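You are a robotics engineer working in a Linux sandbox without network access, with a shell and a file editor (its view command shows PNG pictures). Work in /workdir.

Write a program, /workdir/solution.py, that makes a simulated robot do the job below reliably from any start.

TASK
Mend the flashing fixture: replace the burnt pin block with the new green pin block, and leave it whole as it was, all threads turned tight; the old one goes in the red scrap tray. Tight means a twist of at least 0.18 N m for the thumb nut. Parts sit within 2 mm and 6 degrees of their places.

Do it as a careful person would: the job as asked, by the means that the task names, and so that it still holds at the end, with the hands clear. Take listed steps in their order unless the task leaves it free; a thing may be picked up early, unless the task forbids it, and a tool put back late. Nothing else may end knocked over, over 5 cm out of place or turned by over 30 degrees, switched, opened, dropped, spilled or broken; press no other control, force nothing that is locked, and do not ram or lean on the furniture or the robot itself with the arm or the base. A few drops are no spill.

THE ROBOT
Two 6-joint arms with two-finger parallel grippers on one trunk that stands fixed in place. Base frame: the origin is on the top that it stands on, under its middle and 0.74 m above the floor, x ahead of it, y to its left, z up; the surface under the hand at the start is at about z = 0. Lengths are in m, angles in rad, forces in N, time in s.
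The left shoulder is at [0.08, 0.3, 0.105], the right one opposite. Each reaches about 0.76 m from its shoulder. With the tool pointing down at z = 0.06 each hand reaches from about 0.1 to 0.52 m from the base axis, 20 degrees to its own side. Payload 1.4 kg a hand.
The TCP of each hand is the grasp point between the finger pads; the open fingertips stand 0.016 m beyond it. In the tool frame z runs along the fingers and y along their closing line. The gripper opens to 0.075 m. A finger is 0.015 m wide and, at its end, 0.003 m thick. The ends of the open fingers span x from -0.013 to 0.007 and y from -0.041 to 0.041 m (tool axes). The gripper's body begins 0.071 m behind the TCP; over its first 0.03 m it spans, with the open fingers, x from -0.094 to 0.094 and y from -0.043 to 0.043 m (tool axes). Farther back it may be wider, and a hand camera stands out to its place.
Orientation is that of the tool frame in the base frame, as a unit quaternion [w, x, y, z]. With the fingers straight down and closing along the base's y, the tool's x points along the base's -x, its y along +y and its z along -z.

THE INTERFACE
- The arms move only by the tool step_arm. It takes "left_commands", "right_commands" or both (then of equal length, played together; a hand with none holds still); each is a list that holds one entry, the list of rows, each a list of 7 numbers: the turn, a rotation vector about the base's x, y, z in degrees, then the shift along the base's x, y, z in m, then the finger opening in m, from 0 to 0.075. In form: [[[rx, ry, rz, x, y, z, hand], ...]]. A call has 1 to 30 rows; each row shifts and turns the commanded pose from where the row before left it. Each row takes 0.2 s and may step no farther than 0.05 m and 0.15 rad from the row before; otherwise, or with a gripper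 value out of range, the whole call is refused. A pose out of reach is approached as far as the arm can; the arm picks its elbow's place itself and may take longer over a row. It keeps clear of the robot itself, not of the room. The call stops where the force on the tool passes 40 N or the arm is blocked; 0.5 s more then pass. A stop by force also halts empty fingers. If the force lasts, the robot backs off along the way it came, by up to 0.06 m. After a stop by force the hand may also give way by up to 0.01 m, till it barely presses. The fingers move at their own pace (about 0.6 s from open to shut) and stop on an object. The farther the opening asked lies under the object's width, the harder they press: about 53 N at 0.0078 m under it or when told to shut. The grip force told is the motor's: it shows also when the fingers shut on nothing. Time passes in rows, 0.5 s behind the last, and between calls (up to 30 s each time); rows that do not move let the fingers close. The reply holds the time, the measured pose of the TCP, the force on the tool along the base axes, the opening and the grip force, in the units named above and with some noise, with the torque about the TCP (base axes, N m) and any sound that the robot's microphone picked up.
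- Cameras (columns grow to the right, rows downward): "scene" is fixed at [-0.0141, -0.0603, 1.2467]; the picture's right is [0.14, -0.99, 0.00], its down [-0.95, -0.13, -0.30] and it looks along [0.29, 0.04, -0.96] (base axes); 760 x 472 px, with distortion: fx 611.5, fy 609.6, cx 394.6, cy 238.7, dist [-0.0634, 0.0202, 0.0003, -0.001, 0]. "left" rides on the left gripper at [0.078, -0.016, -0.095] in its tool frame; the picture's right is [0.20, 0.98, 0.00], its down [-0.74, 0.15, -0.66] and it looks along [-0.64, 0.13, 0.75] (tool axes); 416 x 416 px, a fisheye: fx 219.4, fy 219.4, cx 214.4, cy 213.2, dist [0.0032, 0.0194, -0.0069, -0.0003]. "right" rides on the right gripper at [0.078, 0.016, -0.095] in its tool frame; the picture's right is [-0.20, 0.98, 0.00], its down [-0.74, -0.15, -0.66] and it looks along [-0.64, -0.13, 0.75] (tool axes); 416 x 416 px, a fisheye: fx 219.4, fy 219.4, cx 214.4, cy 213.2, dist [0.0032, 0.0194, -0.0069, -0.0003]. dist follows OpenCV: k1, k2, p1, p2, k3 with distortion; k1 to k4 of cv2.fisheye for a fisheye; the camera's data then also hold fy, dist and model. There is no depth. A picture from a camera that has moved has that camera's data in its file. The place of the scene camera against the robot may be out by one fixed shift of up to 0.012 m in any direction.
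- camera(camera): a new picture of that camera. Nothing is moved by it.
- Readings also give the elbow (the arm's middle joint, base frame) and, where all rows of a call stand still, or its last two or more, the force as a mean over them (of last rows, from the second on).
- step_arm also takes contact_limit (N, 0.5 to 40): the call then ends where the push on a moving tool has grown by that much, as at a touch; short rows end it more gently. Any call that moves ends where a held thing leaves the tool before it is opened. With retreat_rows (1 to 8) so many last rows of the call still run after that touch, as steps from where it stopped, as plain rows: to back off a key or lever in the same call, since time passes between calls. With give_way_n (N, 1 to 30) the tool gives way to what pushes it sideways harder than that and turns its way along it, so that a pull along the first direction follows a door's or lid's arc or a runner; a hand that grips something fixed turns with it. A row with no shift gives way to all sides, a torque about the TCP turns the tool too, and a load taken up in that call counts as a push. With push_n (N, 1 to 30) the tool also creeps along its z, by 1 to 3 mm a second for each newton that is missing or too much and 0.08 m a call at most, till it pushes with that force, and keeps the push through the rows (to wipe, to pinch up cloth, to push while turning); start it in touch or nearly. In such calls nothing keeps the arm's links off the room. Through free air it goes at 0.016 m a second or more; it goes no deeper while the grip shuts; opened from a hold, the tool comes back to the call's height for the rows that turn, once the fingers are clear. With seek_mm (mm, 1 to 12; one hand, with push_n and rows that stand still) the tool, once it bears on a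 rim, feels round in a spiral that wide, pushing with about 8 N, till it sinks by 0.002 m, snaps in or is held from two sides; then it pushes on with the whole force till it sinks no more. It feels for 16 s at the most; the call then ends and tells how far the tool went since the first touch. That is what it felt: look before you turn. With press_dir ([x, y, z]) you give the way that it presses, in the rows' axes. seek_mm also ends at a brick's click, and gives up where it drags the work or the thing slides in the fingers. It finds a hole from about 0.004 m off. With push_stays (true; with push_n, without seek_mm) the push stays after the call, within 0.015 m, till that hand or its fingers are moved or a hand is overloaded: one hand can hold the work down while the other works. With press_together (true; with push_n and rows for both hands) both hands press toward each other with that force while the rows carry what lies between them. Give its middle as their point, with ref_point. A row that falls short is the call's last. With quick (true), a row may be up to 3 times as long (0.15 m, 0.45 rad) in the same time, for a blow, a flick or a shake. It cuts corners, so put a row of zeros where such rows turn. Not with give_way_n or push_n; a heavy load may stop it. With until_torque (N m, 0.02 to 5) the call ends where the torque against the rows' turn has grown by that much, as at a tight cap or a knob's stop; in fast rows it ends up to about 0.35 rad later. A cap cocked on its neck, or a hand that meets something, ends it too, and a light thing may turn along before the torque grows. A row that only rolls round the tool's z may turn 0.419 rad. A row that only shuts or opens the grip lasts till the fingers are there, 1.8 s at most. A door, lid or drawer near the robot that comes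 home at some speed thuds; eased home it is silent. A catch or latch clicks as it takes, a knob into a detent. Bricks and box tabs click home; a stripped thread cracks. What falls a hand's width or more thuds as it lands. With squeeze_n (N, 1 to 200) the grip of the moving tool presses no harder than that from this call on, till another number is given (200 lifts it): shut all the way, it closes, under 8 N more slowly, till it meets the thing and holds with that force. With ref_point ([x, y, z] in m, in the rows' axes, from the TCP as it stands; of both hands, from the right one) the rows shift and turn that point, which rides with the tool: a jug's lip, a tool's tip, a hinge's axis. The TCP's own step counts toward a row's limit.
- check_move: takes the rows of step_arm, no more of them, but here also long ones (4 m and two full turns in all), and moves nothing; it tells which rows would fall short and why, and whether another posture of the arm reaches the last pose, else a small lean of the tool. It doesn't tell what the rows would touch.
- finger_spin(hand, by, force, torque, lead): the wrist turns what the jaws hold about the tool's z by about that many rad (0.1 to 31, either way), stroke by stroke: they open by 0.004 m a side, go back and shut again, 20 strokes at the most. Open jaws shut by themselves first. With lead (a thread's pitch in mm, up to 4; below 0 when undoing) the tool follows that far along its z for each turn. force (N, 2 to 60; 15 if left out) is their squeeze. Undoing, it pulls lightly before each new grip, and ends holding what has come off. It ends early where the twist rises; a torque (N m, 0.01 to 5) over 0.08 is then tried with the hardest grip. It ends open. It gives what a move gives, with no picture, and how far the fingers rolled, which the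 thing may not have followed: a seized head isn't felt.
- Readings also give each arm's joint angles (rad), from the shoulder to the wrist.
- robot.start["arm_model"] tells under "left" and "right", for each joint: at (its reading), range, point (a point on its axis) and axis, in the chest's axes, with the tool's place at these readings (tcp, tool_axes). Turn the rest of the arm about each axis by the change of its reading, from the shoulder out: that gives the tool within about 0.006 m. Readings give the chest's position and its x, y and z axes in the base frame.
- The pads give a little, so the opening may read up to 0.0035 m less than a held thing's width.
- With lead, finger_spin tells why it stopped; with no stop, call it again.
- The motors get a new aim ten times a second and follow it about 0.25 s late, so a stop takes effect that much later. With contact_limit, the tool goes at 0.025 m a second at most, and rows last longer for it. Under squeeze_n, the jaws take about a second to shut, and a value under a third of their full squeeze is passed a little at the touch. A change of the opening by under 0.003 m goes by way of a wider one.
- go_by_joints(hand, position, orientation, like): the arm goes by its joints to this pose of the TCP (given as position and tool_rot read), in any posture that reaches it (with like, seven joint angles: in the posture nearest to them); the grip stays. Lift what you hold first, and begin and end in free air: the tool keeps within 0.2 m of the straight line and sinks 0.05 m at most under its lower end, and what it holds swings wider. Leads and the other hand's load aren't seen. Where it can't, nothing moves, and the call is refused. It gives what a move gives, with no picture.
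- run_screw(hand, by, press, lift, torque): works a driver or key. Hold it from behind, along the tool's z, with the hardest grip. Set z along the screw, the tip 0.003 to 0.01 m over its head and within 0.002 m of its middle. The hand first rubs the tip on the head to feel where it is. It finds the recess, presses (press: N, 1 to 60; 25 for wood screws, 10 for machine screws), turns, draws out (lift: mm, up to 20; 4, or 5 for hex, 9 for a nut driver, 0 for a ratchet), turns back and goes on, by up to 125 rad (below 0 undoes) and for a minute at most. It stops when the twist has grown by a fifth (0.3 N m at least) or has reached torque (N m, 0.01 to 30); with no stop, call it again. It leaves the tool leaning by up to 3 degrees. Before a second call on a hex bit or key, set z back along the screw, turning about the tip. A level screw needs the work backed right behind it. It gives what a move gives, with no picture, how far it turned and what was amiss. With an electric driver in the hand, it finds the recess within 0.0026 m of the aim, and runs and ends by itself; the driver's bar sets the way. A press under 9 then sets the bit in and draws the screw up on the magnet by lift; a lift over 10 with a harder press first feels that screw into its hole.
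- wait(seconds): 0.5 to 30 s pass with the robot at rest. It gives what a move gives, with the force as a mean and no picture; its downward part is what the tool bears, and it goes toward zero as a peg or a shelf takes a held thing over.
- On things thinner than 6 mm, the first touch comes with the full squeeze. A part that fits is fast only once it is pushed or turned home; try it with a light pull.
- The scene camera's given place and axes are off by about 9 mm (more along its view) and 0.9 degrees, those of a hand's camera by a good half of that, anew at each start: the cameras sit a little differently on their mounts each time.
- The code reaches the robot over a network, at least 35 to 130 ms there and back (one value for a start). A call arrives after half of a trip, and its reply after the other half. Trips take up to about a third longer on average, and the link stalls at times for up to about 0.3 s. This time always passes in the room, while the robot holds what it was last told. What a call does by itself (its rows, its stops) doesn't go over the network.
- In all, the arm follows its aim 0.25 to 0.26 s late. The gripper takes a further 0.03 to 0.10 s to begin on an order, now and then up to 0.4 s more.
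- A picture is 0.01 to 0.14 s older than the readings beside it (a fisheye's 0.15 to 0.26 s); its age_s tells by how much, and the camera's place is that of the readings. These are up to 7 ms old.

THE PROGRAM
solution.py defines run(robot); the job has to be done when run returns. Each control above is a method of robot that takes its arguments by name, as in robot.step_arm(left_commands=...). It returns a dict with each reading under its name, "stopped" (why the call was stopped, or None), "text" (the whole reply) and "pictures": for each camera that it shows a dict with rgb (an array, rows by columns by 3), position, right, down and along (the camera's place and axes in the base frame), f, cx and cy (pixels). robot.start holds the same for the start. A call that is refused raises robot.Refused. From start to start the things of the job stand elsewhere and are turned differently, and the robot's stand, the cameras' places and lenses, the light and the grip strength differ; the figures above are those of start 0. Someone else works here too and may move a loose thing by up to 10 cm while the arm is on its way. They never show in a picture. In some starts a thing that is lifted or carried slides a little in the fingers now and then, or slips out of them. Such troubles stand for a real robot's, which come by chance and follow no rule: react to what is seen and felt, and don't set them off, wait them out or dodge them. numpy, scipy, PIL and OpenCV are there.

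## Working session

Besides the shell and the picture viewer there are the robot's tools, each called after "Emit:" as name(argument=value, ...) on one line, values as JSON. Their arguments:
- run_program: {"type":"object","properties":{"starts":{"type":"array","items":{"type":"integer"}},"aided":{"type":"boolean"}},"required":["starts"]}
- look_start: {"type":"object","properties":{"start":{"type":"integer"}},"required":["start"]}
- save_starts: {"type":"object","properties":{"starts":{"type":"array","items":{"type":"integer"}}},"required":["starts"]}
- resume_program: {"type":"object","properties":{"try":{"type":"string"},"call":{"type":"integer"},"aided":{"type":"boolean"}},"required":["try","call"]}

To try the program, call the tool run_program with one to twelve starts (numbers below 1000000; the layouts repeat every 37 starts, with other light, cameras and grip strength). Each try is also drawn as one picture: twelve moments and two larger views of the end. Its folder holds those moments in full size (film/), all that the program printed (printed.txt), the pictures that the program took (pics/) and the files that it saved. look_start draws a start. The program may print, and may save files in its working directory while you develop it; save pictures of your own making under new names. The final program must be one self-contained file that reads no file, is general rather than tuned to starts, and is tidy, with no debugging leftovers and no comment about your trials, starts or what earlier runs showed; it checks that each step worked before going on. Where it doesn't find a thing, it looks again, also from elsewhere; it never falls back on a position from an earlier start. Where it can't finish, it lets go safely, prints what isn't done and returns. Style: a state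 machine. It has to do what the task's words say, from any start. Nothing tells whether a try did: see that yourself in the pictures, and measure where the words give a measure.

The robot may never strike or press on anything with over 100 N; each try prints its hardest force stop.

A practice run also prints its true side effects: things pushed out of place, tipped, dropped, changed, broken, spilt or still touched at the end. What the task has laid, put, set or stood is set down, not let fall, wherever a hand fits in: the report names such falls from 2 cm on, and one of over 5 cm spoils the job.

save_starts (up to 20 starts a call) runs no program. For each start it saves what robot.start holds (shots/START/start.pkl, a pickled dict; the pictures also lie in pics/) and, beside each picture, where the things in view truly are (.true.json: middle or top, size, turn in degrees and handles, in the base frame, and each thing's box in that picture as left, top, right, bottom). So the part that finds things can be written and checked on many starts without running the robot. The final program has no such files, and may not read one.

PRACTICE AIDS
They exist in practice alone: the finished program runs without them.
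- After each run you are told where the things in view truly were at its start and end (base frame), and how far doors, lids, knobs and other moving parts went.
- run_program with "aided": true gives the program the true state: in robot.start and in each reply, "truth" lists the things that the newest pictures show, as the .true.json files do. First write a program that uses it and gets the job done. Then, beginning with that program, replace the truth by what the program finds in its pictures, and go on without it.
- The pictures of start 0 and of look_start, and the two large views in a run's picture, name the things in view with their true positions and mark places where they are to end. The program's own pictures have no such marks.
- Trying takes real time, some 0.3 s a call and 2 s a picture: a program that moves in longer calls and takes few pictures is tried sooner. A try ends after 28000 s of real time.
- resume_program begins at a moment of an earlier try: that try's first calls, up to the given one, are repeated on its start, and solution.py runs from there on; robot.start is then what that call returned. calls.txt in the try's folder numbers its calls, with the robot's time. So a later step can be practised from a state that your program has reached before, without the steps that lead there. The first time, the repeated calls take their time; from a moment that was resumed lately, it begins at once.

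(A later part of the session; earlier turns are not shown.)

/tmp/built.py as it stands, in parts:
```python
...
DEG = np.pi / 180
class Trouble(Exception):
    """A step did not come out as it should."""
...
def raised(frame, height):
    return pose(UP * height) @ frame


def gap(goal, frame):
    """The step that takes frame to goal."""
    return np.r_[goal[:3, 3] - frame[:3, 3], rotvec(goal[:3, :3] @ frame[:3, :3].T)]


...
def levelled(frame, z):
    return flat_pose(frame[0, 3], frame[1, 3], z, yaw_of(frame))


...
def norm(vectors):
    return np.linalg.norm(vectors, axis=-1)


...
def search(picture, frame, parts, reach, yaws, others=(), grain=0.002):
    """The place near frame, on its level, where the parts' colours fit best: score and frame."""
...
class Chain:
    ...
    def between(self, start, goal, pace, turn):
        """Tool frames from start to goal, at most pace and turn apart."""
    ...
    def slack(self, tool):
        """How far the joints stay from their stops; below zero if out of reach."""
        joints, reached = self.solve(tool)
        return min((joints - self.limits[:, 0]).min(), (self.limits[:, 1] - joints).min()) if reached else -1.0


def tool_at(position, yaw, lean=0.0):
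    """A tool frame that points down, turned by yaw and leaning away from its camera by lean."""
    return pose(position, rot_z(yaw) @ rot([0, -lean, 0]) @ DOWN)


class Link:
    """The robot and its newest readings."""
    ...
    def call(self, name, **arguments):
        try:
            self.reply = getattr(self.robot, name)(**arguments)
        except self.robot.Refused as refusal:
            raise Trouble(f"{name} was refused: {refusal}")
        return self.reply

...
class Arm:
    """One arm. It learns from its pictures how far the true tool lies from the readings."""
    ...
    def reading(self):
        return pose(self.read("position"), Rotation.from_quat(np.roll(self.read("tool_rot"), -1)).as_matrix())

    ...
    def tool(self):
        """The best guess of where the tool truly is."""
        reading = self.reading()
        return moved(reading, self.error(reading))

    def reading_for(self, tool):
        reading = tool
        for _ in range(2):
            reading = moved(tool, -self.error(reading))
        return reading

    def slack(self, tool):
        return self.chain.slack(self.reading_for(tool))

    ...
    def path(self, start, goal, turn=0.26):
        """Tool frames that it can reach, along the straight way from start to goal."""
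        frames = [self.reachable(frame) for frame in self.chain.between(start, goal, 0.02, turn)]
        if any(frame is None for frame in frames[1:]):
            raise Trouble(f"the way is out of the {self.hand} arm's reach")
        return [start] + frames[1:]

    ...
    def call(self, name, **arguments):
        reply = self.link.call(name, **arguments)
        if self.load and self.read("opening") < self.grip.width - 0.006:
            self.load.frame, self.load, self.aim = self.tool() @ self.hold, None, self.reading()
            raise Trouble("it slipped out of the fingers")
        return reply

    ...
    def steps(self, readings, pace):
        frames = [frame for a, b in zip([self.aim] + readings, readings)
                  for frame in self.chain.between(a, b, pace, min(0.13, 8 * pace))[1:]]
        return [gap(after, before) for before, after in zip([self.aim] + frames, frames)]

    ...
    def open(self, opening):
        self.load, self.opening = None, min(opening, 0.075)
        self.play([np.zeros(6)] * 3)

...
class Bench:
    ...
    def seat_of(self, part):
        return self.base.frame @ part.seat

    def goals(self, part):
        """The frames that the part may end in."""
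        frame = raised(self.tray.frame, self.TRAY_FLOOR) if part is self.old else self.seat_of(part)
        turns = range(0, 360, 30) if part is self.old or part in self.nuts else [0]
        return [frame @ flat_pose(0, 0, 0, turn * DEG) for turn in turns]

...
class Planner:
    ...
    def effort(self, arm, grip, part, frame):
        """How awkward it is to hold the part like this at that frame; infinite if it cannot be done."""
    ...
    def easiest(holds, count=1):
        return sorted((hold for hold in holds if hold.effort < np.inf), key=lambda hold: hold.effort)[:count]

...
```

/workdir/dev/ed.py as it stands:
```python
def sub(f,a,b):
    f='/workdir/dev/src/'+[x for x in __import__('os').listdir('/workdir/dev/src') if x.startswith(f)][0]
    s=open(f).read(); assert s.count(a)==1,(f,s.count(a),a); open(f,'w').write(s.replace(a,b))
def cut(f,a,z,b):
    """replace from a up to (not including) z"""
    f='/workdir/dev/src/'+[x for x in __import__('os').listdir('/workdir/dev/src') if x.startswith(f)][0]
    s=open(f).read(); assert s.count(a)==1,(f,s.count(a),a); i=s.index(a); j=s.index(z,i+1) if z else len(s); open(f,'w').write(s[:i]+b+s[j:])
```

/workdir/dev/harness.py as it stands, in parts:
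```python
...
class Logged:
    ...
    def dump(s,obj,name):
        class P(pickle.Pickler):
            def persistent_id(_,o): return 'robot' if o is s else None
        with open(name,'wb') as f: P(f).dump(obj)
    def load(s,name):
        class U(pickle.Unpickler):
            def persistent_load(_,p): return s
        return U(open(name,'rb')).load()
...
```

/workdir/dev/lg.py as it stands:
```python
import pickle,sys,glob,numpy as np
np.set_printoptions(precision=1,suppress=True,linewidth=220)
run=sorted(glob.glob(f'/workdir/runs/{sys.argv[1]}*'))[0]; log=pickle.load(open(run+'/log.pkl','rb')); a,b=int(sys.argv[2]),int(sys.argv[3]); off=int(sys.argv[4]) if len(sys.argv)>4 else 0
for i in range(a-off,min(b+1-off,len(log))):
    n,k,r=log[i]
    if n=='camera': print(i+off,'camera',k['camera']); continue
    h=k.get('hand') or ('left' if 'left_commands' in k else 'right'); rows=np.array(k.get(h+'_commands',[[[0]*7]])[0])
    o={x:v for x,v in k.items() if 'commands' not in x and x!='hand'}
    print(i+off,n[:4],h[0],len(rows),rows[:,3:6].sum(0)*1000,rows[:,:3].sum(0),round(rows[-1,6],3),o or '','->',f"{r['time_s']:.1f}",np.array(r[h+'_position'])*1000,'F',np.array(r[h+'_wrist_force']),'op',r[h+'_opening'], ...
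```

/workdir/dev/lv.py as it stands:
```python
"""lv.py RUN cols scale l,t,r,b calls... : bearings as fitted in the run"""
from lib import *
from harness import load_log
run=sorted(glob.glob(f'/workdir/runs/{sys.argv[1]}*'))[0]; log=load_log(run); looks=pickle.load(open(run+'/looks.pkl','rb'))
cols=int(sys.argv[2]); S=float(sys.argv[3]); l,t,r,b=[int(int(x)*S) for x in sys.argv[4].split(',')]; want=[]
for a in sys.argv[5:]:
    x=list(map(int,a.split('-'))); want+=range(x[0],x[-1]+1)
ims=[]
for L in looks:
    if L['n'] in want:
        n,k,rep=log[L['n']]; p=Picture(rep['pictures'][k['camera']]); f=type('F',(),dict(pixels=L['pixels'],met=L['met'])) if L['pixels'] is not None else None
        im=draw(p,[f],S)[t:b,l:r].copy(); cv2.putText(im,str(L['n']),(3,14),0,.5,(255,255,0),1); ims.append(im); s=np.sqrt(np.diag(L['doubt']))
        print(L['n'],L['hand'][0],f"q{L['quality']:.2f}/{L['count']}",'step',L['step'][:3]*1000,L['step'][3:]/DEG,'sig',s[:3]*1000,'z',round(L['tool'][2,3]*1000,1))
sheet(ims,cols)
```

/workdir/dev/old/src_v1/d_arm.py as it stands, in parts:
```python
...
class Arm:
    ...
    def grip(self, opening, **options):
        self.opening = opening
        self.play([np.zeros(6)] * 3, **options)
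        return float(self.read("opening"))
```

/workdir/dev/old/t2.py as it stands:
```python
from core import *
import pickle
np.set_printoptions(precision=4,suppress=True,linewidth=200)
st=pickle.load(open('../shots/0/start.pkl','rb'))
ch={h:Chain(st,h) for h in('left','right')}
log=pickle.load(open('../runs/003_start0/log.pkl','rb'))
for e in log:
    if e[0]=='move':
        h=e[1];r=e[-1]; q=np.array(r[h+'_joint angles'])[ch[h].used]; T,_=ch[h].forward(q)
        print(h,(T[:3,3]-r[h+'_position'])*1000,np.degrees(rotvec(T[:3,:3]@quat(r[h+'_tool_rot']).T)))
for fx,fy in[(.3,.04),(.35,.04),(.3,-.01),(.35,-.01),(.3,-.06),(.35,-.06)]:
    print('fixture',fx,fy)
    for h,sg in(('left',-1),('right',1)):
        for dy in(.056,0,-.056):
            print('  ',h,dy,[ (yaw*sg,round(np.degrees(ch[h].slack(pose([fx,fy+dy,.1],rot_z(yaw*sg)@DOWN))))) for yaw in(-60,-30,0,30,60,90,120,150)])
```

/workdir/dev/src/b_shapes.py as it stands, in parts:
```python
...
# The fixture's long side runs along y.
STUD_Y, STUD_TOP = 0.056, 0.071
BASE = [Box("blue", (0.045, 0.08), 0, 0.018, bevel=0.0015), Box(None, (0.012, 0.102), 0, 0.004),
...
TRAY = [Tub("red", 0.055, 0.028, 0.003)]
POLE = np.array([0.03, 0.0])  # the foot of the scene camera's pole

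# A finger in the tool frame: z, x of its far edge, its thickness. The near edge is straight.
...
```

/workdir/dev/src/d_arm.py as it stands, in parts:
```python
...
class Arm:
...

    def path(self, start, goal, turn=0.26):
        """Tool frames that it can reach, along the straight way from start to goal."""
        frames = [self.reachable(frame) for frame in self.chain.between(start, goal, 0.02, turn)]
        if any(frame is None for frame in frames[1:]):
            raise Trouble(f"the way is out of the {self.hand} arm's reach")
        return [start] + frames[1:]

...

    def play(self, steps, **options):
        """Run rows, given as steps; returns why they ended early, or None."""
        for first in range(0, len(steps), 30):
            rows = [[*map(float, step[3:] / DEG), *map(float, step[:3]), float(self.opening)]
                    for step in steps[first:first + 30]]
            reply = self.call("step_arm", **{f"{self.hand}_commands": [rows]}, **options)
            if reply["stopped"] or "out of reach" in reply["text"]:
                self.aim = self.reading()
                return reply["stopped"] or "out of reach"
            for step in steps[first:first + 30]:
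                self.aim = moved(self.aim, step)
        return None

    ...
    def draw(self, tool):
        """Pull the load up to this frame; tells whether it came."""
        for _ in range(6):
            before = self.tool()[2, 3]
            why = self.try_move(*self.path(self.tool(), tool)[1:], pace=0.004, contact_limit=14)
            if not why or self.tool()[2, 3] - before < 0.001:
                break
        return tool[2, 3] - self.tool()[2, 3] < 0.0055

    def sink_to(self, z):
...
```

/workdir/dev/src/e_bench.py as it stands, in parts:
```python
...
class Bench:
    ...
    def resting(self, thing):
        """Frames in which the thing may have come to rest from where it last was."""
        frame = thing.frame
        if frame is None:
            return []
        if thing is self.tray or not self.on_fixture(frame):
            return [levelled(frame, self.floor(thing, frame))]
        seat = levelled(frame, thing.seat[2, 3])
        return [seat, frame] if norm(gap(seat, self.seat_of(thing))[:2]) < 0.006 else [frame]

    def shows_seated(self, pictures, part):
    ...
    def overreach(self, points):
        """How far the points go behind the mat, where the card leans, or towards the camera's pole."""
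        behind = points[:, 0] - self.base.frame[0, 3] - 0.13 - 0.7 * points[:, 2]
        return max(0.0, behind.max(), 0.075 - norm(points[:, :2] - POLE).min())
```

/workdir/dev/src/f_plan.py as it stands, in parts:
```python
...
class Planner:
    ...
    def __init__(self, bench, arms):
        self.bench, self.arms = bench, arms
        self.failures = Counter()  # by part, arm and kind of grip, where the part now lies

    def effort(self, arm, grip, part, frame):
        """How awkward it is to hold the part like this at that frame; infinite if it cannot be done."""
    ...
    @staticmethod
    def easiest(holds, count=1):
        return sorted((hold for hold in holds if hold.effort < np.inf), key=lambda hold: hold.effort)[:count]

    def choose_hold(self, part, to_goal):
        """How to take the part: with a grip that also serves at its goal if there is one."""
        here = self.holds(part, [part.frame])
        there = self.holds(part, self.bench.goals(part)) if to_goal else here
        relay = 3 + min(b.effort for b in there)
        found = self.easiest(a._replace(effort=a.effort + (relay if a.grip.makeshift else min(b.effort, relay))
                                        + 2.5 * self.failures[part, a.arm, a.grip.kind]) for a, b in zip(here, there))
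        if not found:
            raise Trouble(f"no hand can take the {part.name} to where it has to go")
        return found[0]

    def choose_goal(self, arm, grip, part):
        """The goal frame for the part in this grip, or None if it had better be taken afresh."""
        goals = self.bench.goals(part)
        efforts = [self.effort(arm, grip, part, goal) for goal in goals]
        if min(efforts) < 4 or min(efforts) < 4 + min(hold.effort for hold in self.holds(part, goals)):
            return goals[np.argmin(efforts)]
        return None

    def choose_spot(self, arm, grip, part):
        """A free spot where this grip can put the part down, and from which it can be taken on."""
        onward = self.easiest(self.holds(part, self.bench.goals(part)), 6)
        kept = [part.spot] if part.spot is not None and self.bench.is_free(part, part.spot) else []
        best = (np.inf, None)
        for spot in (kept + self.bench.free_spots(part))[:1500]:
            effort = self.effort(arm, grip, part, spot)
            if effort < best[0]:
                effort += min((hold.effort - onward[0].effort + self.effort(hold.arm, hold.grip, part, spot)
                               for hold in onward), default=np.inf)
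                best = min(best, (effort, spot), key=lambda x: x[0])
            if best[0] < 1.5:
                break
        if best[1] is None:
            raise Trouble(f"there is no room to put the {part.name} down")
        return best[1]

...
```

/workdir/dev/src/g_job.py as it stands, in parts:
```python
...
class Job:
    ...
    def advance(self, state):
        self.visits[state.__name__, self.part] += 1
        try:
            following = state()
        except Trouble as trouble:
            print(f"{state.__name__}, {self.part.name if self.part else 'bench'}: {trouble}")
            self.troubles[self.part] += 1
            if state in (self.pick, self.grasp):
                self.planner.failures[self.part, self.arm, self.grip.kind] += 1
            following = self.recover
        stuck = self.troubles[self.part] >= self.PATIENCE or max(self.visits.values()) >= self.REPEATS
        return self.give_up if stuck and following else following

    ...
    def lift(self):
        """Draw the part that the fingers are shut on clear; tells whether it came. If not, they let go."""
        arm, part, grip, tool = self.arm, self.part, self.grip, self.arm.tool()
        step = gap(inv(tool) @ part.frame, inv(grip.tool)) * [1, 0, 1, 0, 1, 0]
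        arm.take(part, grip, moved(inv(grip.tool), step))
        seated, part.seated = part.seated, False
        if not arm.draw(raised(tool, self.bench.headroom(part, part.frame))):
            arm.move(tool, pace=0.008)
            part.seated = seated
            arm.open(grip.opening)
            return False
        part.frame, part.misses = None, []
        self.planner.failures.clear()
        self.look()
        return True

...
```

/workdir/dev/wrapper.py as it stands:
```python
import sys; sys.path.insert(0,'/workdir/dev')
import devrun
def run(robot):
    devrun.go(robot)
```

```bash
cd /workdir/dev; python3 lg.py 022_start17 362 371 | cut -c1-200; cat ex5.py | head -40; python3 - <<'EOF'
import pickle,glob,numpy as np
# all draws: commanded rise vs achieved
rows=[]
for run in sorted(glob.glob('../runs/022_*')+glob.glob('../runs/019_*')):
    log=pickle.load(open(run+'/log.pkl','rb'))
    for i,(n,k,r) in enumerate(log):
        if n=='step_arm' and k.get('contact_limit')==14:
            h='left' if 'left_commands' in k else 'right'; c=np.array(k[h+'_commands'][0])[:,5].sum()*1000
            j=i-1
            while h+'_position' not in log[j][2]: j-=1
            d=(r[h+'_position'][2]-log[j][2][h+'_position'][2])*1000
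            rows.append((c-d,c,d,r[h+'_wrist_force'][2],bool(r['stopped']),run[-11:],i,r[h+'_opening']))
rows.sort(reverse=True)
for x in rows[:25]: print('%.1f %.1f %.1f F%.1f'%x[:4],*x[4:])
print(len(rows),np.percentile([x[0] for x in rows],[5,50,90]))
EOF
```

```text
362 step l 6 [-0.   0.2 -2.5] [-0.7 -0.3 -0.7] 0.046  -> 691.5 [167.4 -77.8  33.1] F [ 0.4 -0.5 -0.6] op 0.0464   
363 step l 7 [ 0.5 -0.5  1.9] [-0.2 -0.1  0.1] 0.046  -> 693.4 [168.2 -78.9  36.7] F [ 0.2 -2.   0.2] op 0.0464   
364 step l 3 [ -0.1  -0.  -14. ] [-0. -0.  0.] 0.046  -> 694.6 [167.9 -79.2  24.5] F [-0.6  0.4  1.3] op 0.0464   
365 camera left
366 step l 6 [-0.3  0.  -1.7] [ 0.1 -0.1  0.3] 0.046  -> 697.0 [167.3 -79.3  22.6] F [0.8 1.5 0.4] op 0.0464   
367 step l 6 [0. 0. 0.] [0. 0. 0.] 0.0 {'squeeze_n': 40} -> 699.5 [167.  -79.2  20.8] F [-0.3  2.  -0.5] op 0.0245   
368 step l 4 [-0.6  0.   9.9] [-0.2 -0.1 -0.5] 0.0 {'contact_limit': 14} -> 700.9 [167.4 -80.4  27. ] F [-1.3 -0.2 -1.8] op 0.0245   
369 step l 3 [  0.   -0.1 -12. ] [-0.  0. -0.] 0.0  -> 702.1 [166.5 -78.1  20.3] F [ 0.5 -0.8  3.2] op 0.0245   
370 step l 3 [0. 0. 0.] [0. 0. 0.] 0.046  -> 703.6 [167.4 -79.5  19.9] F [-0.6  0.5  1.8] op 0.0464   
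371 step l 3 [0. 0. 0.] [0. 0. 0.] 0.046  -> 704.8 [167.5 -79.5  19.9] F [-2.   0.8  3.6] op 0.0464   
from lib import *
def go(job,r):
    arm=job.arms[0]; job.use(arm); b=job.bench
    for opening in (0.04,):
        arm.opening=opening
        for yaw,lean in((-10,0),(-10,30),(-10,38),(-10,44),(-10,50),(-10,-30),(-10,-38),(-10,-44),(-10,-50)):
            p=b.base.frame[:3,3]+[-.12,.03,0]; yaw=arm.chain.bearing(p)+(90*DEG if lean>=0 else -90*DEG)*1
            best=None
            for y in arm.chain.bearing(p)+np.arange(-110,111,10)*DEG:
                t=tool_at(p,y,lean*DEG)@pose(-UP*FINGER_REACH); pts=apply(t,hand_points(opening)); s=min(arm.slack(t),arm.slack(raised(t,.04)),.15)
                c=clearance(pts,b.things()); sc=min(c,.03)*5+s-20*b.overreach(pts)
                if best is None or sc>best[0]: best=(sc,t,y,s,c)
            _,t,y,s,c=best
            try:
                job.travel(raised(t,.05)); q=job.look().oriented; arm.settle(raised(t,.03)); q2=job.look().oriented
                x=arm.lower(raised(t,-.01),t[2,3]+.03); q3=job.look().oriented; T=arm.tool()
                tips=apply(T,[[sx*.0057,sy*.02,.017] for sx in(-1,1) for sy in(-1,1)])[:,2].min(); body=apply(T,[[sx*.094,sy*.043,-.071] for sx in(-1,1) for sy in(-1,1)])[:,2].min()
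                print('lean',lean,'yaw',round((y-arm.chain.bearing(p))/DEG),'slack',round(s,2),'clear',round(c,3),x,q,q2,q3,'tip',round(tips*1000,1),'body',round(body*1000,1),'tilt',round(tilt_of(T[:3,:3]@DOWN)/DEG,1),arm.read('ft_torque'),arm.read('wrist_force'))
                job.rise(.04)
            except Trouble as e: print(lean,e)
15.1 15.5 0.4 F2.8 True /019_start6 50 0.0248
14.2 13.9 -0.3 F2.0 True 022_start37 122 0.025
13.1 13.2 0.1 F-0.2 True 019_start26 44 0.0251
12.9 13.3 0.4 F3.8 True 019_start13 59 0.0247
12.8 13.1 0.3 F0.9 True 019_start14 52 0.0245
12.8 12.9 0.1 F2.1 True 019_start17 45 0.0245
12.6 13.4 0.8 F1.6 True 019_start19 48 0.0244
12.3 11.9 -0.4 F3.1 True 019_start25 53 0.025
12.0 11.4 -0.6 F2.5 True 019_start24 102 0.0244
12.0 12.2 0.2 F2.5 True 019_start12 96 0.025
12.0 12.0 0.0 F2.5 True 022_start41 143 0.0246
11.5 11.9 0.4 F1.8 True 019_start12 44 0.025
11.4 11.2 -0.2 F3.1 True 019_start13 110 0.025
10.9 11.3 0.4 F0.5 True /019_start6 103 0.0248
10.9 11.8 0.9 F3.1 True 022_start53 151 0.0245
10.7 10.6 -0.1 F3.1 True 019_start15 111 0.0248
5.1 34.9 29.8 F-2.1 False 019_start25 127 0.0214
4.7 39.9 35.2 F-2.2 False 022_start41 221 0.0491
4.6 40.8 36.2 F-1.0 False /019_start1 180 0.0491
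4.6 35.7 31.1 F-1.0 False 022_start44 166 0.0213
4.6 12.5 7.9 F-2.1 False 022_start53 457 0.0245
4.5 40.4 35.9 F-1.1 False 022_start17 189 0.049
4.4 11.8 7.4 F-1.6 False 022_start47 430 0.0248
4.4 40.2 35.8 F-1.7 False 022_start44 224 0.0491
4.3 11.8 7.5 F-2.1 False 019_start15 220 0.0409
298 [-1.45182259  2.19950368  4.10927852]
```

```bash
cd /workdir; cat > solution.py <<'EOF'
import sys; sys.path.insert(0,'/workdir/dev')
from lib import *
def run(robot):
    link=Link(robot); arm=Arm(link,'left'); out=[]; first=True
    for bearing in (-65,-20):
      for r in (.11,.13,.15,.17,.19):
        line=''
        for turn in range(-110,111,20):
            p=np.r_[arm.chain.points[0,:2]+r*np.array([np.cos(bearing*DEG),np.sin(bearing*DEG)]),.017]
            t=tool_at(p,(bearing+turn)*DEG); fr=[arm.reading(),raised(t,.08),t]
            fr=arm.chain.between(fr[0],fr[1],.1,.4)+[t]
            st=[gap(b,a) for a,b in zip(fr,fr[1:])]
            rows=[[*map(float,s[3:]/DEG),*map(float,s[:3]),.05] for s in st]
            try: rep=robot.check_move(left_commands=[rows]); txt=rep['text']
            except robot.Refused as e: txt='REF '+str(e)
            out.append((bearing,r,turn,txt,arm.chain.slack(t),len(rows)))
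    pickle.dump(out,open('probe.pkl','wb'))
    print(out[0][3][:600]); print(out[55][3][:600])
EOF
```

```text
(no output)
```

Emit:
run_program(starts=[42])

```text
start 42: the program ran to its end; ended at 11 s after 120 calls; force stops 0; side effects: none; picture: runs/023_start42/film.png
truly, at the start (base frame, m): green pin block middle [0.327, 0.204, 0.009], turned 120.0 degrees; nest plate middle [0.3, 0.04, 0.037], turned -90.0 degrees; reference board middle [0.3, 0.04, 0.041], turned -90.0 degrees; red bridge middle [0.3, 0.04, 0.05], turned -90.0 degrees; thumb nut middle [0.3, 0.096, 0.066], turned -90.0 degrees; thumb nut middle [0.3, -0.016, 0.066], turned -90.0 degrees; red scrap tray top [0.39, -0.157, 0.004], turned -98.0 degrees; white plug middle [0.351, 0.295, 0.005], turned -90.0 degrees; white plug middle [0.351, 0.341, 0.005], turned -90.0 degrees; blue plug middle [0.348, 0.395, 0.005], turned -90.0 degrees; red scrap tray middle [0.39, -0.157, 0.014], turned -98.0 degrees; blue plug middle [0.347, 0.441, 0.005], turned -90.0 degrees; docked watch head middle [0.469, 0.47, 0.051], turned -20.0 degrees; white lead middle [0.229, 0.318, 0.002]; red plug middle [0.348, 0.495, 0.005], turned -90.0 degrees; blue lead middle [0.229, 0.418, 0.002]
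truly, at the end (base frame, m): green pin block middle [0.327, 0.204, 0.009], turned 120.0 degrees; nest plate middle [0.3, 0.04, 0.037], turned -90.0 degrees; reference board middle [0.3, 0.04, 0.041], turned -90.0 degrees; red bridge middle [0.3, 0.04, 0.05], turned -90.0 degrees; thumb nut middle [0.3, 0.096, 0.066], turned -90.0 degrees; thumb nut middle [0.3, -0.016, 0.066], turned -90.0 degrees; red scrap tray top [0.39, -0.157, 0.004], turned -98.0 degrees; white plug middle [0.351, 0.295, 0.005], turned -90.0 degrees; white plug middle [0.351, 0.341, 0.005], turned -90.0 degrees; blue plug middle [0.348, 0.395, 0.005], turned -90.0 degrees; red scrap tray middle [0.39, -0.157, 0.014], turned -98.0 degrees; blue plug middle [0.347, 0.441, 0.005], turned -90.0 degrees; docked watch head middle [0.469, 0.47, 0.051], turned -20.0 degrees; white lead middle [0.229, 0.318, 0.002]; red plug middle [0.348, 0.495, 0.005], turned -90.0 degrees; blue lead middle [0.229, 0.418, 0.002]
left hand would fall short: row 8, 9 (row 8: the arm would meet the robot's body; short by 0.034 m and 0.349 rad; no clear posture reaches the last pose from here)
every row is in reach
```

```bash
cd /workdir; cp dev/wrapper.py solution.py; python3 - <<'EOF'
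import pickle,re
o=pickle.load(open('runs/023_start42/probe.pkl','rb'))
for k in range(0,len(o),12):
    print(o[k][0],o[k][1],' '.join(('  ok ' if 'every row' in x[3] else '%5s'%(re.search(r'short by ([\d.]+)',x[3]) or [0,'?'])[1])+('*' if x[4]<0 else ' ') for x in o[k:k+12]))
print(set(re.sub(r'[\d.]+','#',x[3])[:150] for x in o))
EOF
```

```text
-65 0.11 0.034  0.015  0.016  0.058  0.068  0.008  0.062    ok     ok    0.01   0.02  0.024 
-65 0.13 0.062  0.058  0.058  0.058  0.056  0.063  0.037    ok     ok   0.044  0.059  0.065 
-65 0.15 0.035  0.037  0.026  0.017   0.03  0.045    ok     ok     ok     ok   0.021  0.026 
-65 0.17 0.012    ok     ok     ok     ok     ok     ok     ok     ok     ok     ok     ok  
-65 0.19   ok     ok     ok     ok     ok     ok     ok     ok     ok     ok     ok     ok  
-20 0.11 0.012  0.004   0.08  0.032  0.071  0.004  0.059    ok     ok    0.08  0.005   0.01 
-20 0.13 0.064  0.038    ok     ok   0.055  0.065  0.033    ok     ok     ok   0.037  0.062 
-20 0.15   ok     ok     ok     ok   0.028  0.047    ok     ok     ok     ok     ok     ok  
-20 0.17   ok     ok     ok     ok     ok     ok     ok     ok     ok     ok     ok     ok  
-20 0.19   ok     ok     ok     ok     ok     ok     ok     ok     ok     ok     ok     ok  
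{"left hand would fall short: row #, # (row #: the arm would meet the robot's body; short by # m and # rad; no clear posture reaches the last pose from ", "left hand would fall short: row # (row #: the arm would meet the robot's body; short by # m and # rad; no clear posture reaches the last pose from her", "left hand would fall short: row # (row #: the arm would meet the robot's body; short by # m and # rad; another posture of the arm reaches the last pos", 'every row is in reach'}
```

```bash
cd /workdir; cat > solution.py <<'EOF'
import sys; sys.path.insert(0,'/workdir/dev')
from lib import *
def run(robot):
    link=Link(robot); out=[]
    for hand,bearing,z,lean in [('left',b,.017,0) for b in (-95,-65,-40,-10)]+[('left',-50,z,0) for z in (.05,.09,.13)]+[('right',65,.017,0),('left',-50,.017,15),('left',-50,.017,-15)]:
        arm=Arm(link,hand)
        for turn in range(-105,106,15):
            def at(r): return tool_at(np.r_[arm.chain.points[0,:2]+r*np.array([np.cos(bearing*DEG),np.sin(bearing*DEG)]),z],(bearing+turn)*DEG,lean*DEG)
            fr=arm.chain.between(arm.reading(),raised(at(.24),.05),.1,.4); n=len(fr)-1; rs=np.arange(.21,.075,-.007); fr+=[at(r) for r in rs]
            st=[gap(b,a) for a,b in zip(fr,fr[1:])]
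            rows=[[*map(float,s[3:]/DEG),*map(float,s[:3]),.06] for s in st]
            try: rep=robot.check_move(**{hand+'_commands':[rows]}); txt=rep['text']
            except robot.Refused as e: txt='REF '+str(e)
            out.append((hand,bearing,z,lean,turn,txt,n))
    pickle.dump(out,open('probe.pkl','wb'))
EOF
```

```text
(no output)
```

Emit:
run_program(starts=[42], aided=true)

```text
start 42: the program ran to its end; ended at 14 s after 150 calls; force stops 0; side effects: none; picture: runs/024_start42/film.png
truly, at the start (base frame, m): green pin block middle [0.327, 0.204, 0.009], turned 120.0 degrees; nest plate middle [0.3, 0.04, 0.037], turned -90.0 degrees; reference board middle [0.3, 0.04, 0.041], turned -90.0 degrees; red bridge middle [0.3, 0.04, 0.05], turned -90.0 degrees; thumb nut middle [0.3, 0.096, 0.066], turned -90.0 degrees; thumb nut middle [0.3, -0.016, 0.066], turned -90.0 degrees; red scrap tray top [0.39, -0.157, 0.004], turned -98.0 degrees; white plug middle [0.351, 0.295, 0.005], turned -90.0 degrees; white plug middle [0.351, 0.341, 0.005], turned -90.0 degrees; blue plug middle [0.348, 0.395, 0.005], turned -90.0 degrees; red scrap tray middle [0.39, -0.157, 0.014], turned -98.0 degrees; blue plug middle [0.347, 0.441, 0.005], turned -90.0 degrees; docked watch head middle [0.469, 0.47, 0.051], turned -20.0 degrees; white lead middle [0.229, 0.318, 0.002]; red plug middle [0.348, 0.495, 0.005], turned -90.0 degrees; blue lead middle [0.229, 0.418, 0.002]
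truly, at the end (base frame, m): green pin block middle [0.327, 0.204, 0.009], turned 120.0 degrees; nest plate middle [0.3, 0.04, 0.037], turned -90.0 degrees; reference board middle [0.3, 0.04, 0.041], turned -90.0 degrees; red bridge middle [0.3, 0.04, 0.05], turned -90.0 degrees; thumb nut middle [0.3, 0.096, 0.066], turned -90.0 degrees; thumb nut middle [0.3, -0.016, 0.066], turned -90.0 degrees; red scrap tray top [0.39, -0.157, 0.004], turned -98.0 degrees; white plug middle [0.351, 0.295, 0.005], turned -90.0 degrees; white plug middle [0.351, 0.341, 0.005], turned -90.0 degrees; blue plug middle [0.348, 0.395, 0.005], turned -90.0 degrees; red scrap tray middle [0.39, -0.157, 0.014], turned -98.0 degrees; blue plug middle [0.347, 0.441, 0.005], turned -90.0 degrees; docked watch head middle [0.469, 0.47, 0.051], turned -20.0 degrees; white lead middle [0.229, 0.318, 0.002]; red plug middle [0.348, 0.495, 0.005], turned -90.0 degrees; blue lead middle [0.229, 0.418, 0.002]
```

```bash
cd /workdir; cp dev/wrapper.py solution.py; python3 - <<'EOF'
import pickle,re
o=pickle.load(open('runs/024_start42/probe.pkl','rb'))
def f(x):
    m=re.search(r'short: row (\d+)',x[5])
    return '  ok' if 'every row' in x[5] else '   ?' if not m else '%4d'%(210-7*(int(m[1])-1-x[6]))
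print(' '*22,' '.join('%4d'%x[4] for x in o[:15]))
for k in range(0,len(o),15):
    print('%-22s'%str(o[k][:4]).replace(' ',''),' '.join(f(x) for x in o[k:k+15]))
print(set(re.sub(r'[\d.]+,? ?','',x[5])[:110] for x in o))
EOF
```

```text
                       -105  -90  -75  -60  -45  -30  -15    0   15   30   45   60   75   90  105
('left',-95,0.017,0)    217  224  217  217  217  217  217  217  217  217  217  217  217  210  217
('left',-65,0.017,0)    168  154  154  154  147  147  161  161  126   98   91  112  140  154  154
('left',-40,0.017,0)    154  140  126  126  126  147  161  161  133   98   91  112  119  126  126
('left',-10,0.017,0)    126  119  119  112  119  147  161  161  133   98   91  112  119  126  126
('left',-50,0.05,0)     133  133  126  126  126  140  147  147  112   77   98  112  126  126  133
('left',-50,0.09,0)     119  112  112  105   98   91  105  105   ok   77   91  105  112  112  119
('left',-50,0.13,0)     217   98   98   98   91   77   ok   ok   ok   77   91   98  105   98  112
('right',65,0.017,0)    154  154  140  112   91   98  133  154  161  154  147  154  154  154  168
('left',-50,0.017,15)   147  147  140  140  140  168  189  189  161  112  112  126  126  140  140
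('left',-50,0.017,-15)  175  154  140  140  126  133  133  126  105   77   ok   91  112  119  133
{"left hand would fall short: row (row : the arm would meet the robot's body; short by m and rad; no clear postu", 'left hand would fall short: row (row : joint at its end (is at the shoulder); short by m and rad; no clear pos', 'every row is in reach', "right hand would fall short: row (row : the arm would meet the robot's body; short by m and rad; no clear post"}
```

```bash
cd /workdir/dev; cat ed.py; python3 - <<'EOF'
from ed import *
sub('d','''        return tool[2, 3] - self.tool()[2, 3] < 0.0055
''','''        return tool[2, 3] - self.tool()[2, 3] < 0.008
''')
sub('d','''    def path(self, start, goal, turn=0.26):''','''    def clears_body(self, tool):
        """Whether the hand can come down to this frame without meeting the robot itself."""
        goal = raised(self.reading_for(tool), -0.003)
        frames = self.chain.between(self.aim, raised(goal, 0.1), 0.1, 0.4) + [goal]
        rows = self.rows([gap(after, before) for before, after in zip(frames, frames[1:])])
        return "robot's body" not in self.link.robot.check_move(**rows)["text"]

    def path(self, start, goal, turn=0.26):''')
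sub('d','''    def play(self, steps, **options):
        """Run rows, given as steps; returns why they ended early, or None."""
        for first in range(0, len(steps), 30):
            rows = [[*map(float, step[3:] / DEG), *map(float, step[:3]), float(self.opening)]
                    for step in steps[first:first + 30]]
            reply = self.call("step_arm", **{f"{self.hand}_commands": [rows]}, **options)
''','''    def rows(self, steps):
        return {f"{self.hand}_commands": [[[*map(float, step[3:] / DEG), *map(float, step[:3]), float(self.opening)]
                                           for step in steps]]}

    def play(self, steps, **options):
        """Run rows, given as steps; returns why they ended early, or None."""
        for first in range(0, len(steps), 30):
            reply = self.call("step_arm", **self.rows(steps[first:first + 30]), **options)
''')
sub('b','''POLE = np.array([0.03, 0.0])  # the foot of the scene camera's pole
''','''POSTS = np.array([[0.02, 0.0], [0.08, 0.3], [0.08, -0.3]])  # the scene camera's pole and the shoulders
''')
sub('e','''        """How far the points go behind the mat, where the card leans, or towards the camera's pole."""
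        behind = points[:, 0] - self.base.frame[0, 3] - 0.13 - 0.7 * points[:, 2]
        return max(0.0, behind.max(), 0.075 - norm(points[:, :2] - POLE).min())
''','''        """How far the points go behind the mat, where the card leans, or towards the robot's own frame."""
        behind = points[:, 0] - self.base.frame[0, 3] - 0.13 - 0.7 * points[:, 2]
        return max(0.0, behind.max(), 0.065 - points[:, 0].min(), 0.088 - norm(points[:, None, :2] - POSTS).min())
''')
sub('f','''        self.failures = Counter()  # by part, arm and kind of grip, where the part now lies
''','''        self.failures = Counter()  # by part, arm and kind of grip, where the part now lies
        self.bad_spots = []  # where a part could not be put down
''')
sub('f','''    def easiest(holds, count=1):
        return sorted((hold for hold in holds if hold.effort < np.inf), key=lambda hold: hold.effort)[:count]
''','''    def easiest(holds):
        return sorted((hold for hold in holds if hold.effort < np.inf), key=lambda hold: hold.effort)
''')
cut('f','''        found = self.easiest(a._replace''','''    def choose_goal''','''        whole = [a._replace(effort=a.effort + (relay if a.grip.makeshift else min(b.effort, relay))
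                            + 2.5 * self.failures[part, a.arm, a.grip.kind]) for a, b in zip(here, there)]
        for hold in self.easiest(whole):
            if hold.arm.clears_body(part.frame @ hold.grip.tool):
                return hold
        raise Trouble(f"no hand can take the {part.name} to where it has to go")

''')
sub('f','''self.bench.goals(part)), 6)''','''self.bench.goals(part)))[:6]''')
sub('f','''            effort = self.effort(arm, grip, part, spot)
            if effort < best[0]:
''','''            effort = self.effort(arm, grip, part, spot)
            if effort < best[0] and all(norm(gap(spot, bad)[:2]) > 0.025 for bad in self.bad_spots):
''')
sub('g','''                self.planner.failures[self.part, self.arm, self.grip.kind] += 1
''','''                self.planner.failures[self.part, self.arm, self.grip.kind] += 1
            if state == self.park and self.arm.load and self.part.spot is not None:
                self.planner.bad_spots.append(self.part.spot)
''')
EOF
cat t2.py; python3 -c "import lib"
```

```text
def sub(f,a,b):
    f='/workdir/dev/src/'+[x for x in __import__('os').listdir('/workdir/dev/src') if x.startswith(f)][0]
    s=open(f).read(); assert s.count(a)==1,(f,s.count(a),a); open(f,'w').write(s.replace(a,b))
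def cut(f,a,z,b):
    """replace from a up to (not including) z"""
    f='/workdir/dev/src/'+[x for x in __import__('os').listdir('/workdir/dev/src') if x.startswith(f)][0]
    s=open(f).read(); assert s.count(a)==1,(f,s.count(a),a); i=s.index(a); j=s.index(z,i+1) if z else len(s); open(f,'w').write(s[:i]+b+s[j:])
from lib import *
class R:
    class Refused(Exception): pass
ims=[]
for i in map(int,sys.argv[1:]):
    r=R(); r.start=pickle.load(open(f'../shots/{i}/start.pkl','rb')); job=Job(r); b=job.bench; t0=time.time()
    sc=Picture(r.start['pictures']['scene']); ok=b.find_fixture(sc); b.note_mat(sc); t=truths(i); off=b.base.frame[:3,3]-np.r_[t['nest plate']['centre'][:2],0]
    o=[]
    for th,n in((b.tray,'red scrap tray'),(b.new,'green pin block')):
        th.frame=b.discover(sc,th)
        o.append(None if th.frame is None else (((th.frame[:3,3]-off-t[n]['centre'])[:2]*1000).round() if n in t else '?'))
        if th.frame is None and n in t: th.frame=flat_pose(*(t[n]['centre']+off)[:2],0,t[n]['yaw']*DEG)
    for a in job.arms: a.state[6:9]=off
    t1=time.time()
    try:
        job.allot()
        o+=[(h.arm.hand[0],round(h.effort,1)) for p in(b.plate,b.board,b.bridge,*b.nuts) for h in [job.planner.choose_hold(p,False)]]
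        o+=[(h.arm.hand[0],round(h.effort,1)) for p in(b.old,b.new) for h in [job.planner.choose_hold(p,True)]]
    except Exception as e: o.append(repr(e))
    print(i,ok,*o,round(t1-t0,1),round(time.time()-t1,1))
    im=np.stack([b.bare*120]*3,-1).astype(np.uint8)
    for sh,fr in b.things()+[(p.shape,p.spot) for p in b.stack if p.spot is not None]:
        c=(apply(fr,shape_points(sh))-BENCH_CELLS[0,0])[:,1::-1]/CELL; cv2.polylines(im,[cv2.convexHull(np.round(c).astype(np.int32))],True,(255,200,0))
    ims.append(im[::-1,::-1])
sheet(ims,3)
```

```bash
cd /workdir/dev; python3 lv.py 022_start41 4 1 0,0,416,416 227 244-247 251-254 257-260 | cut -c1-150
```

```text
227 r q0.49/382 step [-0.34  0.82 -1.01] [0.07 0.13 0.07] sig [1.15 1.15 1.15] z 92.8
245 r q0.58/411 step [-0.49 -1.58 -0.76] [-0.21 -0.01 -0.12] sig [0.44 0.57 0.38] z 95.9
247 r q0.39/394 step [-0.31  0.45 -2.44] [-0.11 -0.17  0.04] sig [1.13 1.17 1.1 ] z 64.8
252 l q0.64/416 step [ 1.24  1.48 -0.53] [-0.08  0.48 -0.02] sig [0.53 0.52 0.42] z 102.4
254 l q0.51/400 step [ 0.08  0.48 -0.81] [ 0.1  -0.41  0.07] sig [1.21 1.2  1.16] z 69.8
258 l q0.50/414 step [ 0.63  0.46 -0.86] [-0.15 -0.23  0.22] sig [1.53 1.52 1.5 ] z 102.6
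260 l q0.59/252 step [-0.1  -1.17 -0.19] [ 0.03  0.06 -0.38] sig [1.04 0.86 1.3 ] z 125.1
```

View /workdir/v/a.png

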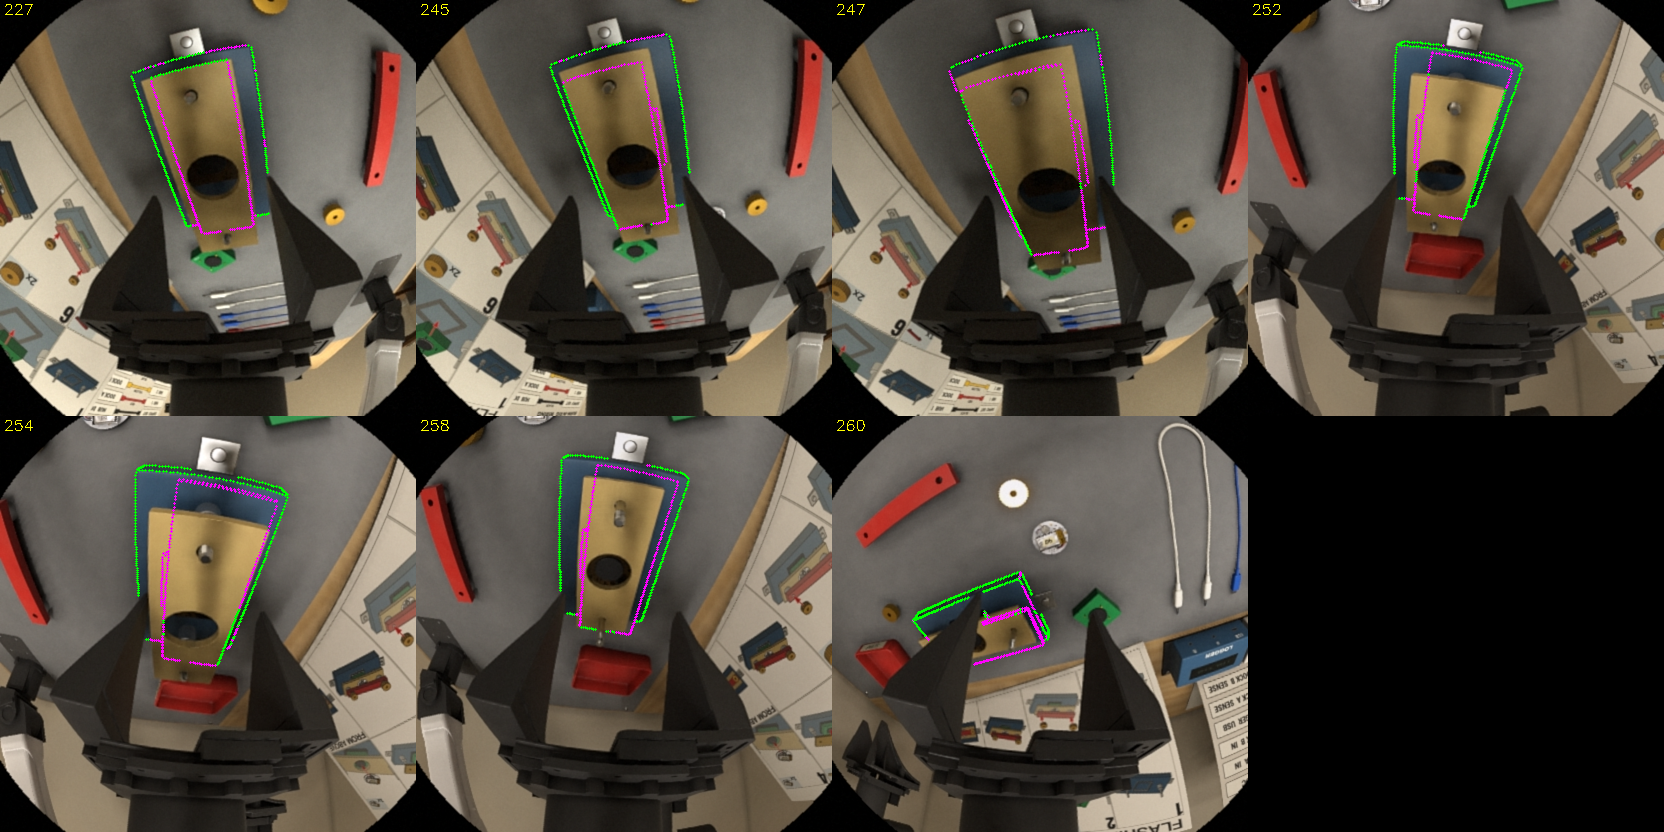

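```bash
cd /workdir/dev; python3 - <<'EOF'
from ed import *
sub('g','''            part.seated = seated
            arm.open(grip.opening)''','''            part.seated = seated and part in self.bench.nuts
            arm.open(grip.opening)''')
sub('b','STUD_Y, STUD_TOP = 0.056, 0.071','STUD_Y, STUD_SHOULDER, STUD_TOP = 0.056, 0.057, 0.071')
sub('e','''        return [seat, frame] if norm(gap(seat, self.seat_of(thing))[:2]) < 0.006 else [frame]
''','''        if norm(gap(seat, self.seat_of(thing))[:2]) > 0.006:
            return [frame]
        return [seat, frame] + [levelled(frame, STUD_SHOULDER)] * (thing is self.plate)
''')
EOF
sed -i 's/^class R:$/class R:\n    def check_move(s,**k): return {"text":""}/' t2.py; python3 t2.py 0 2 3 5 7 8 17 21 | cut -c1-200
```

```text
0 True [ 2. -0.] [-0.  0.] ('r', np.float64(1.0)) ('r', np.float64(0.3)) ('r', np.float64(1.3)) ('l', np.float64(0.2)) ('r', np.float64(0.1)) ('r', np.float64(0.1)) ('l', np.float64(0.2)) 1.0 3.9
2 True ? [-4. -1.] ('r', np.float64(0.4)) ('r', np.float64(0.1)) ('r', np.float64(0.5)) ('l', np.float64(0.1)) ('r', np.float64(0.1)) ('r', np.float64(0.0)) ('l', np.float64(0.3)) 0.7 6.7
3 True [3. 3.] [ 2. -4.] ('l', np.float64(0.2)) ('l', np.float64(0.0)) ('l', np.float64(0.3)) ('l', np.float64(0.1)) ('r', np.float64(0.1)) ('r', np.float64(0.1)) ('l', np.float64(0.0)) 0.8 4.8
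5 True [ 8. -7.] None ('l', np.float64(0.2)) ('l', np.float64(0.0)) ('l', np.float64(0.3)) ('l', np.float64(0.1)) ('r', np.float64(0.1)) ('r', np.float64(0.1)) ('l', np.float64(0.0)) 0.7 4.2
7 True [ 2. -3.] [-3.  2.] ('r', np.float64(0.4)) ('r', np.float64(0.1)) ('r', np.float64(0.5)) ('l', np.float64(0.1)) ('r', np.float64(0.1)) ('r', np.float64(0.0)) ('r', np.float64(0.0)) 0.6 3.9
8 True [ 2. -3.] [-2. -1.] ('l', np.float64(0.2)) ('l', np.float64(0.0)) ('l', np.float64(0.3)) ('l', np.float64(0.1)) ('r', np.float64(0.1)) ('r', np.float64(0.1)) ('l', np.float64(0.0)) 1.0 4.0
17 True [ 3. -4.] [-1. -3.] ('l', np.float64(0.2)) ('l', np.float64(0.0)) ('l', np.float64(0.3)) ('l', np.float64(0.1)) ('r', np.float64(0.1)) ('r', np.float64(0.1)) ('l', np.float64(2.9)) 0.9 4.3
21 True [ 1. -1.] [ 1. -2.] ('r', np.float64(0.4)) ('r', np.float64(0.1)) ('r', np.float64(0.5)) ('l', np.float64(0.1)) ('r', np.float64(0.1)) ('r', np.float64(0.0)) ('r', np.float64(1.8)) 0.8 4.4
```

View /workdir/v/a.png

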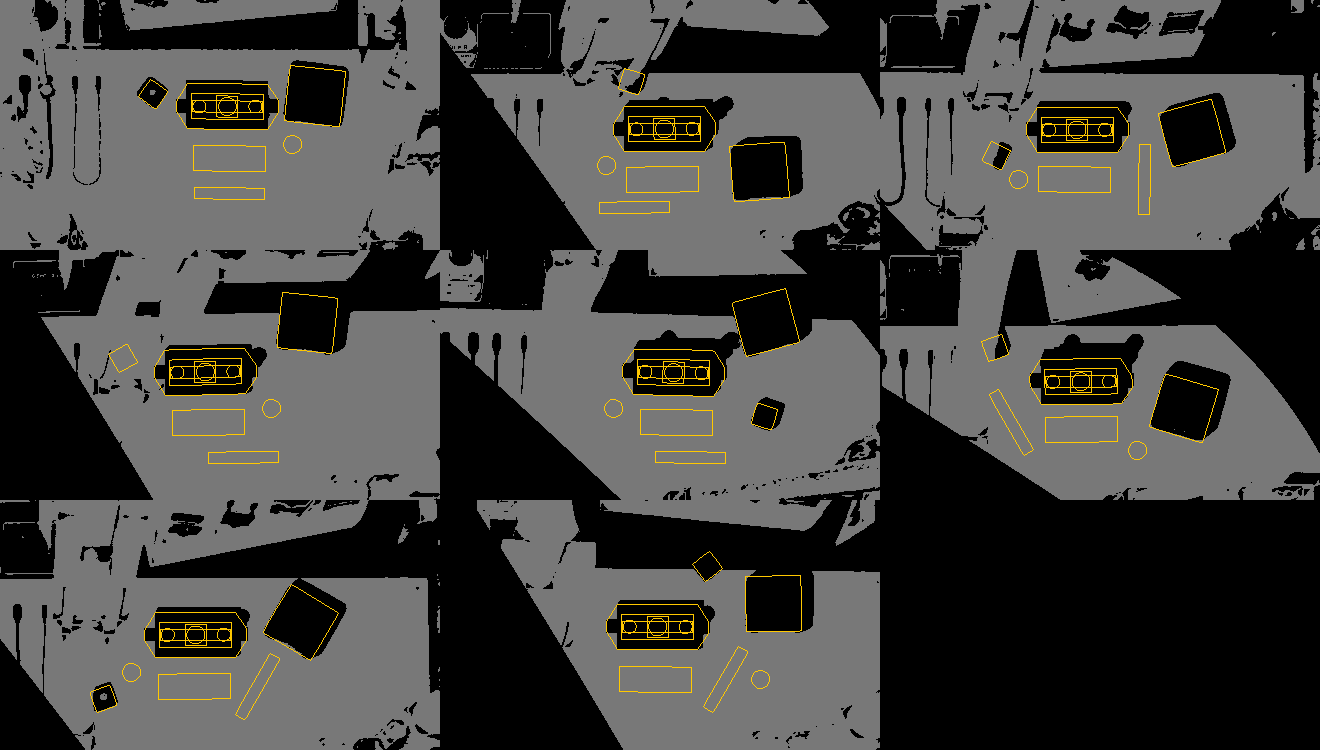

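```bash
cd /workdir/dev; tail -22 ../runs/021_start12/trace.txt | grep -v lower | cut -c1-200; grep -l "slipped" ../runs/0*/trace.txt | while read f; do echo $f; grep -A2 "slipped" $f | cut -c1-150 | grep -v "^--" | sed -n '1,3p'; done
```

```text
[0] begin l  0s/3s 
[1] survey r  29s/49s 
[16] allot r  29s/1s 
lean 0 yaw -70 slack 0.15 clear 0.036 True True True True tip 2.7 body 90.6 tilt 0.1 [-0.03  0.    0.02] [-1.6  2.2 -0.5]
lean 30 yaw -60 slack 0.15 clear 0.036 True True True True tip 3.0 body 33.6 tilt 30.7 [ 0.08  0.06 -0.01] [ 1.  -1.3  3.6]
lean 38 yaw -60 slack 0.15 clear 0.031 True True True True tip 2.4 body 15.6 tilt 38.8 [ 0.01  0.01 -0.01] [-1.2  1.6  1. ]
lean 44 yaw -40 slack 0.15 clear 0.034 True True True True tip 2.0 body 3.8 tilt 44.0 [ 0.07  0.1  -0.05] [1.  1.4 4.1]
lean 50 yaw -30 slack 0.15 clear 0.037 True True True True tip 1.1 body -10.7 tilt 50.3 [ 0.02 -0.01 -0.02] [-1.   1.4  0.4]
lean -30 yaw -70 slack 0.15 clear 0.055 True True True True tip 4.8 body 35.4 tilt 30.7 [0.   0.07 0.02] [-0.6 -1.5  1.9]
lean -38 yaw -70 slack 0.11 clear 0.055 True True True True tip 6.9 body 21.9 tilt 38.0 [ 0.   -0.02  0.03] [-0.2  2.1 -0.3]
lean -44 yaw -70 slack 0.03 clear 0.055 True True True True tip 18.3 body 20.4 tilt 43.9 [-0.06  0.03  0.02] [-0.1 -1.5  0.9]
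-50 the left arm did not get through: stopped in row 13 (left hand): the force on the tool passed its limit at 54 N (the readings are from after the stop); the commanded pose is now the measured one
../runs/018_start16/trace.txt
park, left thumb nut: it slipped out of the fingers
[102] park l left thumb nut 249s/10s [300.0, -4.0, 72.0] y-112.0 t0 [193.0, -174.0, 7.0] y-68.0 t0
[103] recover l left thumb nut 252s/5s [300.0, -4.0, 72.0] y-112.0 t0 [193.0, -174.0, 7.0] y-68.0 t0
../runs/018_start24/trace.txt
seat, nest plate: it slipped out of the fingers
[282] seat r nest plate 507s/6s [274.0, -25.0, 3.0] y-89.0 t0
[283] recover r nest plate 510s/4s [274.0, -25.0, 3.0] y-89.0 t0
../runs/019_start1/trace.txt
park, left thumb nut: it slipped out of the fingers
[89] park l left thumb nut 229s/15s [164.0, 160.0, 7.0] y-174.0 t180 [265.0, -87.0, 7.0] y-106.0 t0
[90] recover l left thumb nut 232s/5s [164.0, 160.0, 7.0] y-174.0 t180 [265.0, -87.0, 7.0] y-106.0 t0
../runs/019_start24/trace.txt
park, red bridge: it slipped out of the fingers
[131] park r red bridge 294s/8s [171.0, -71.0, 10.0] y-71.0 t0
[132] recover r red bridge 297s/5s [171.0, -71.0, 10.0] y-71.0 t0
../runs/019_start25/trace.txt
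grasp, nest plate: it slipped out of the fingers
[274] grasp l nest plate 469s/7s [201.0, 33.0, 3.0] y-91.0 t0
[276] recover l nest plate 472s/4s [201.0, 33.0, 3.0] y-91.0 t0
```

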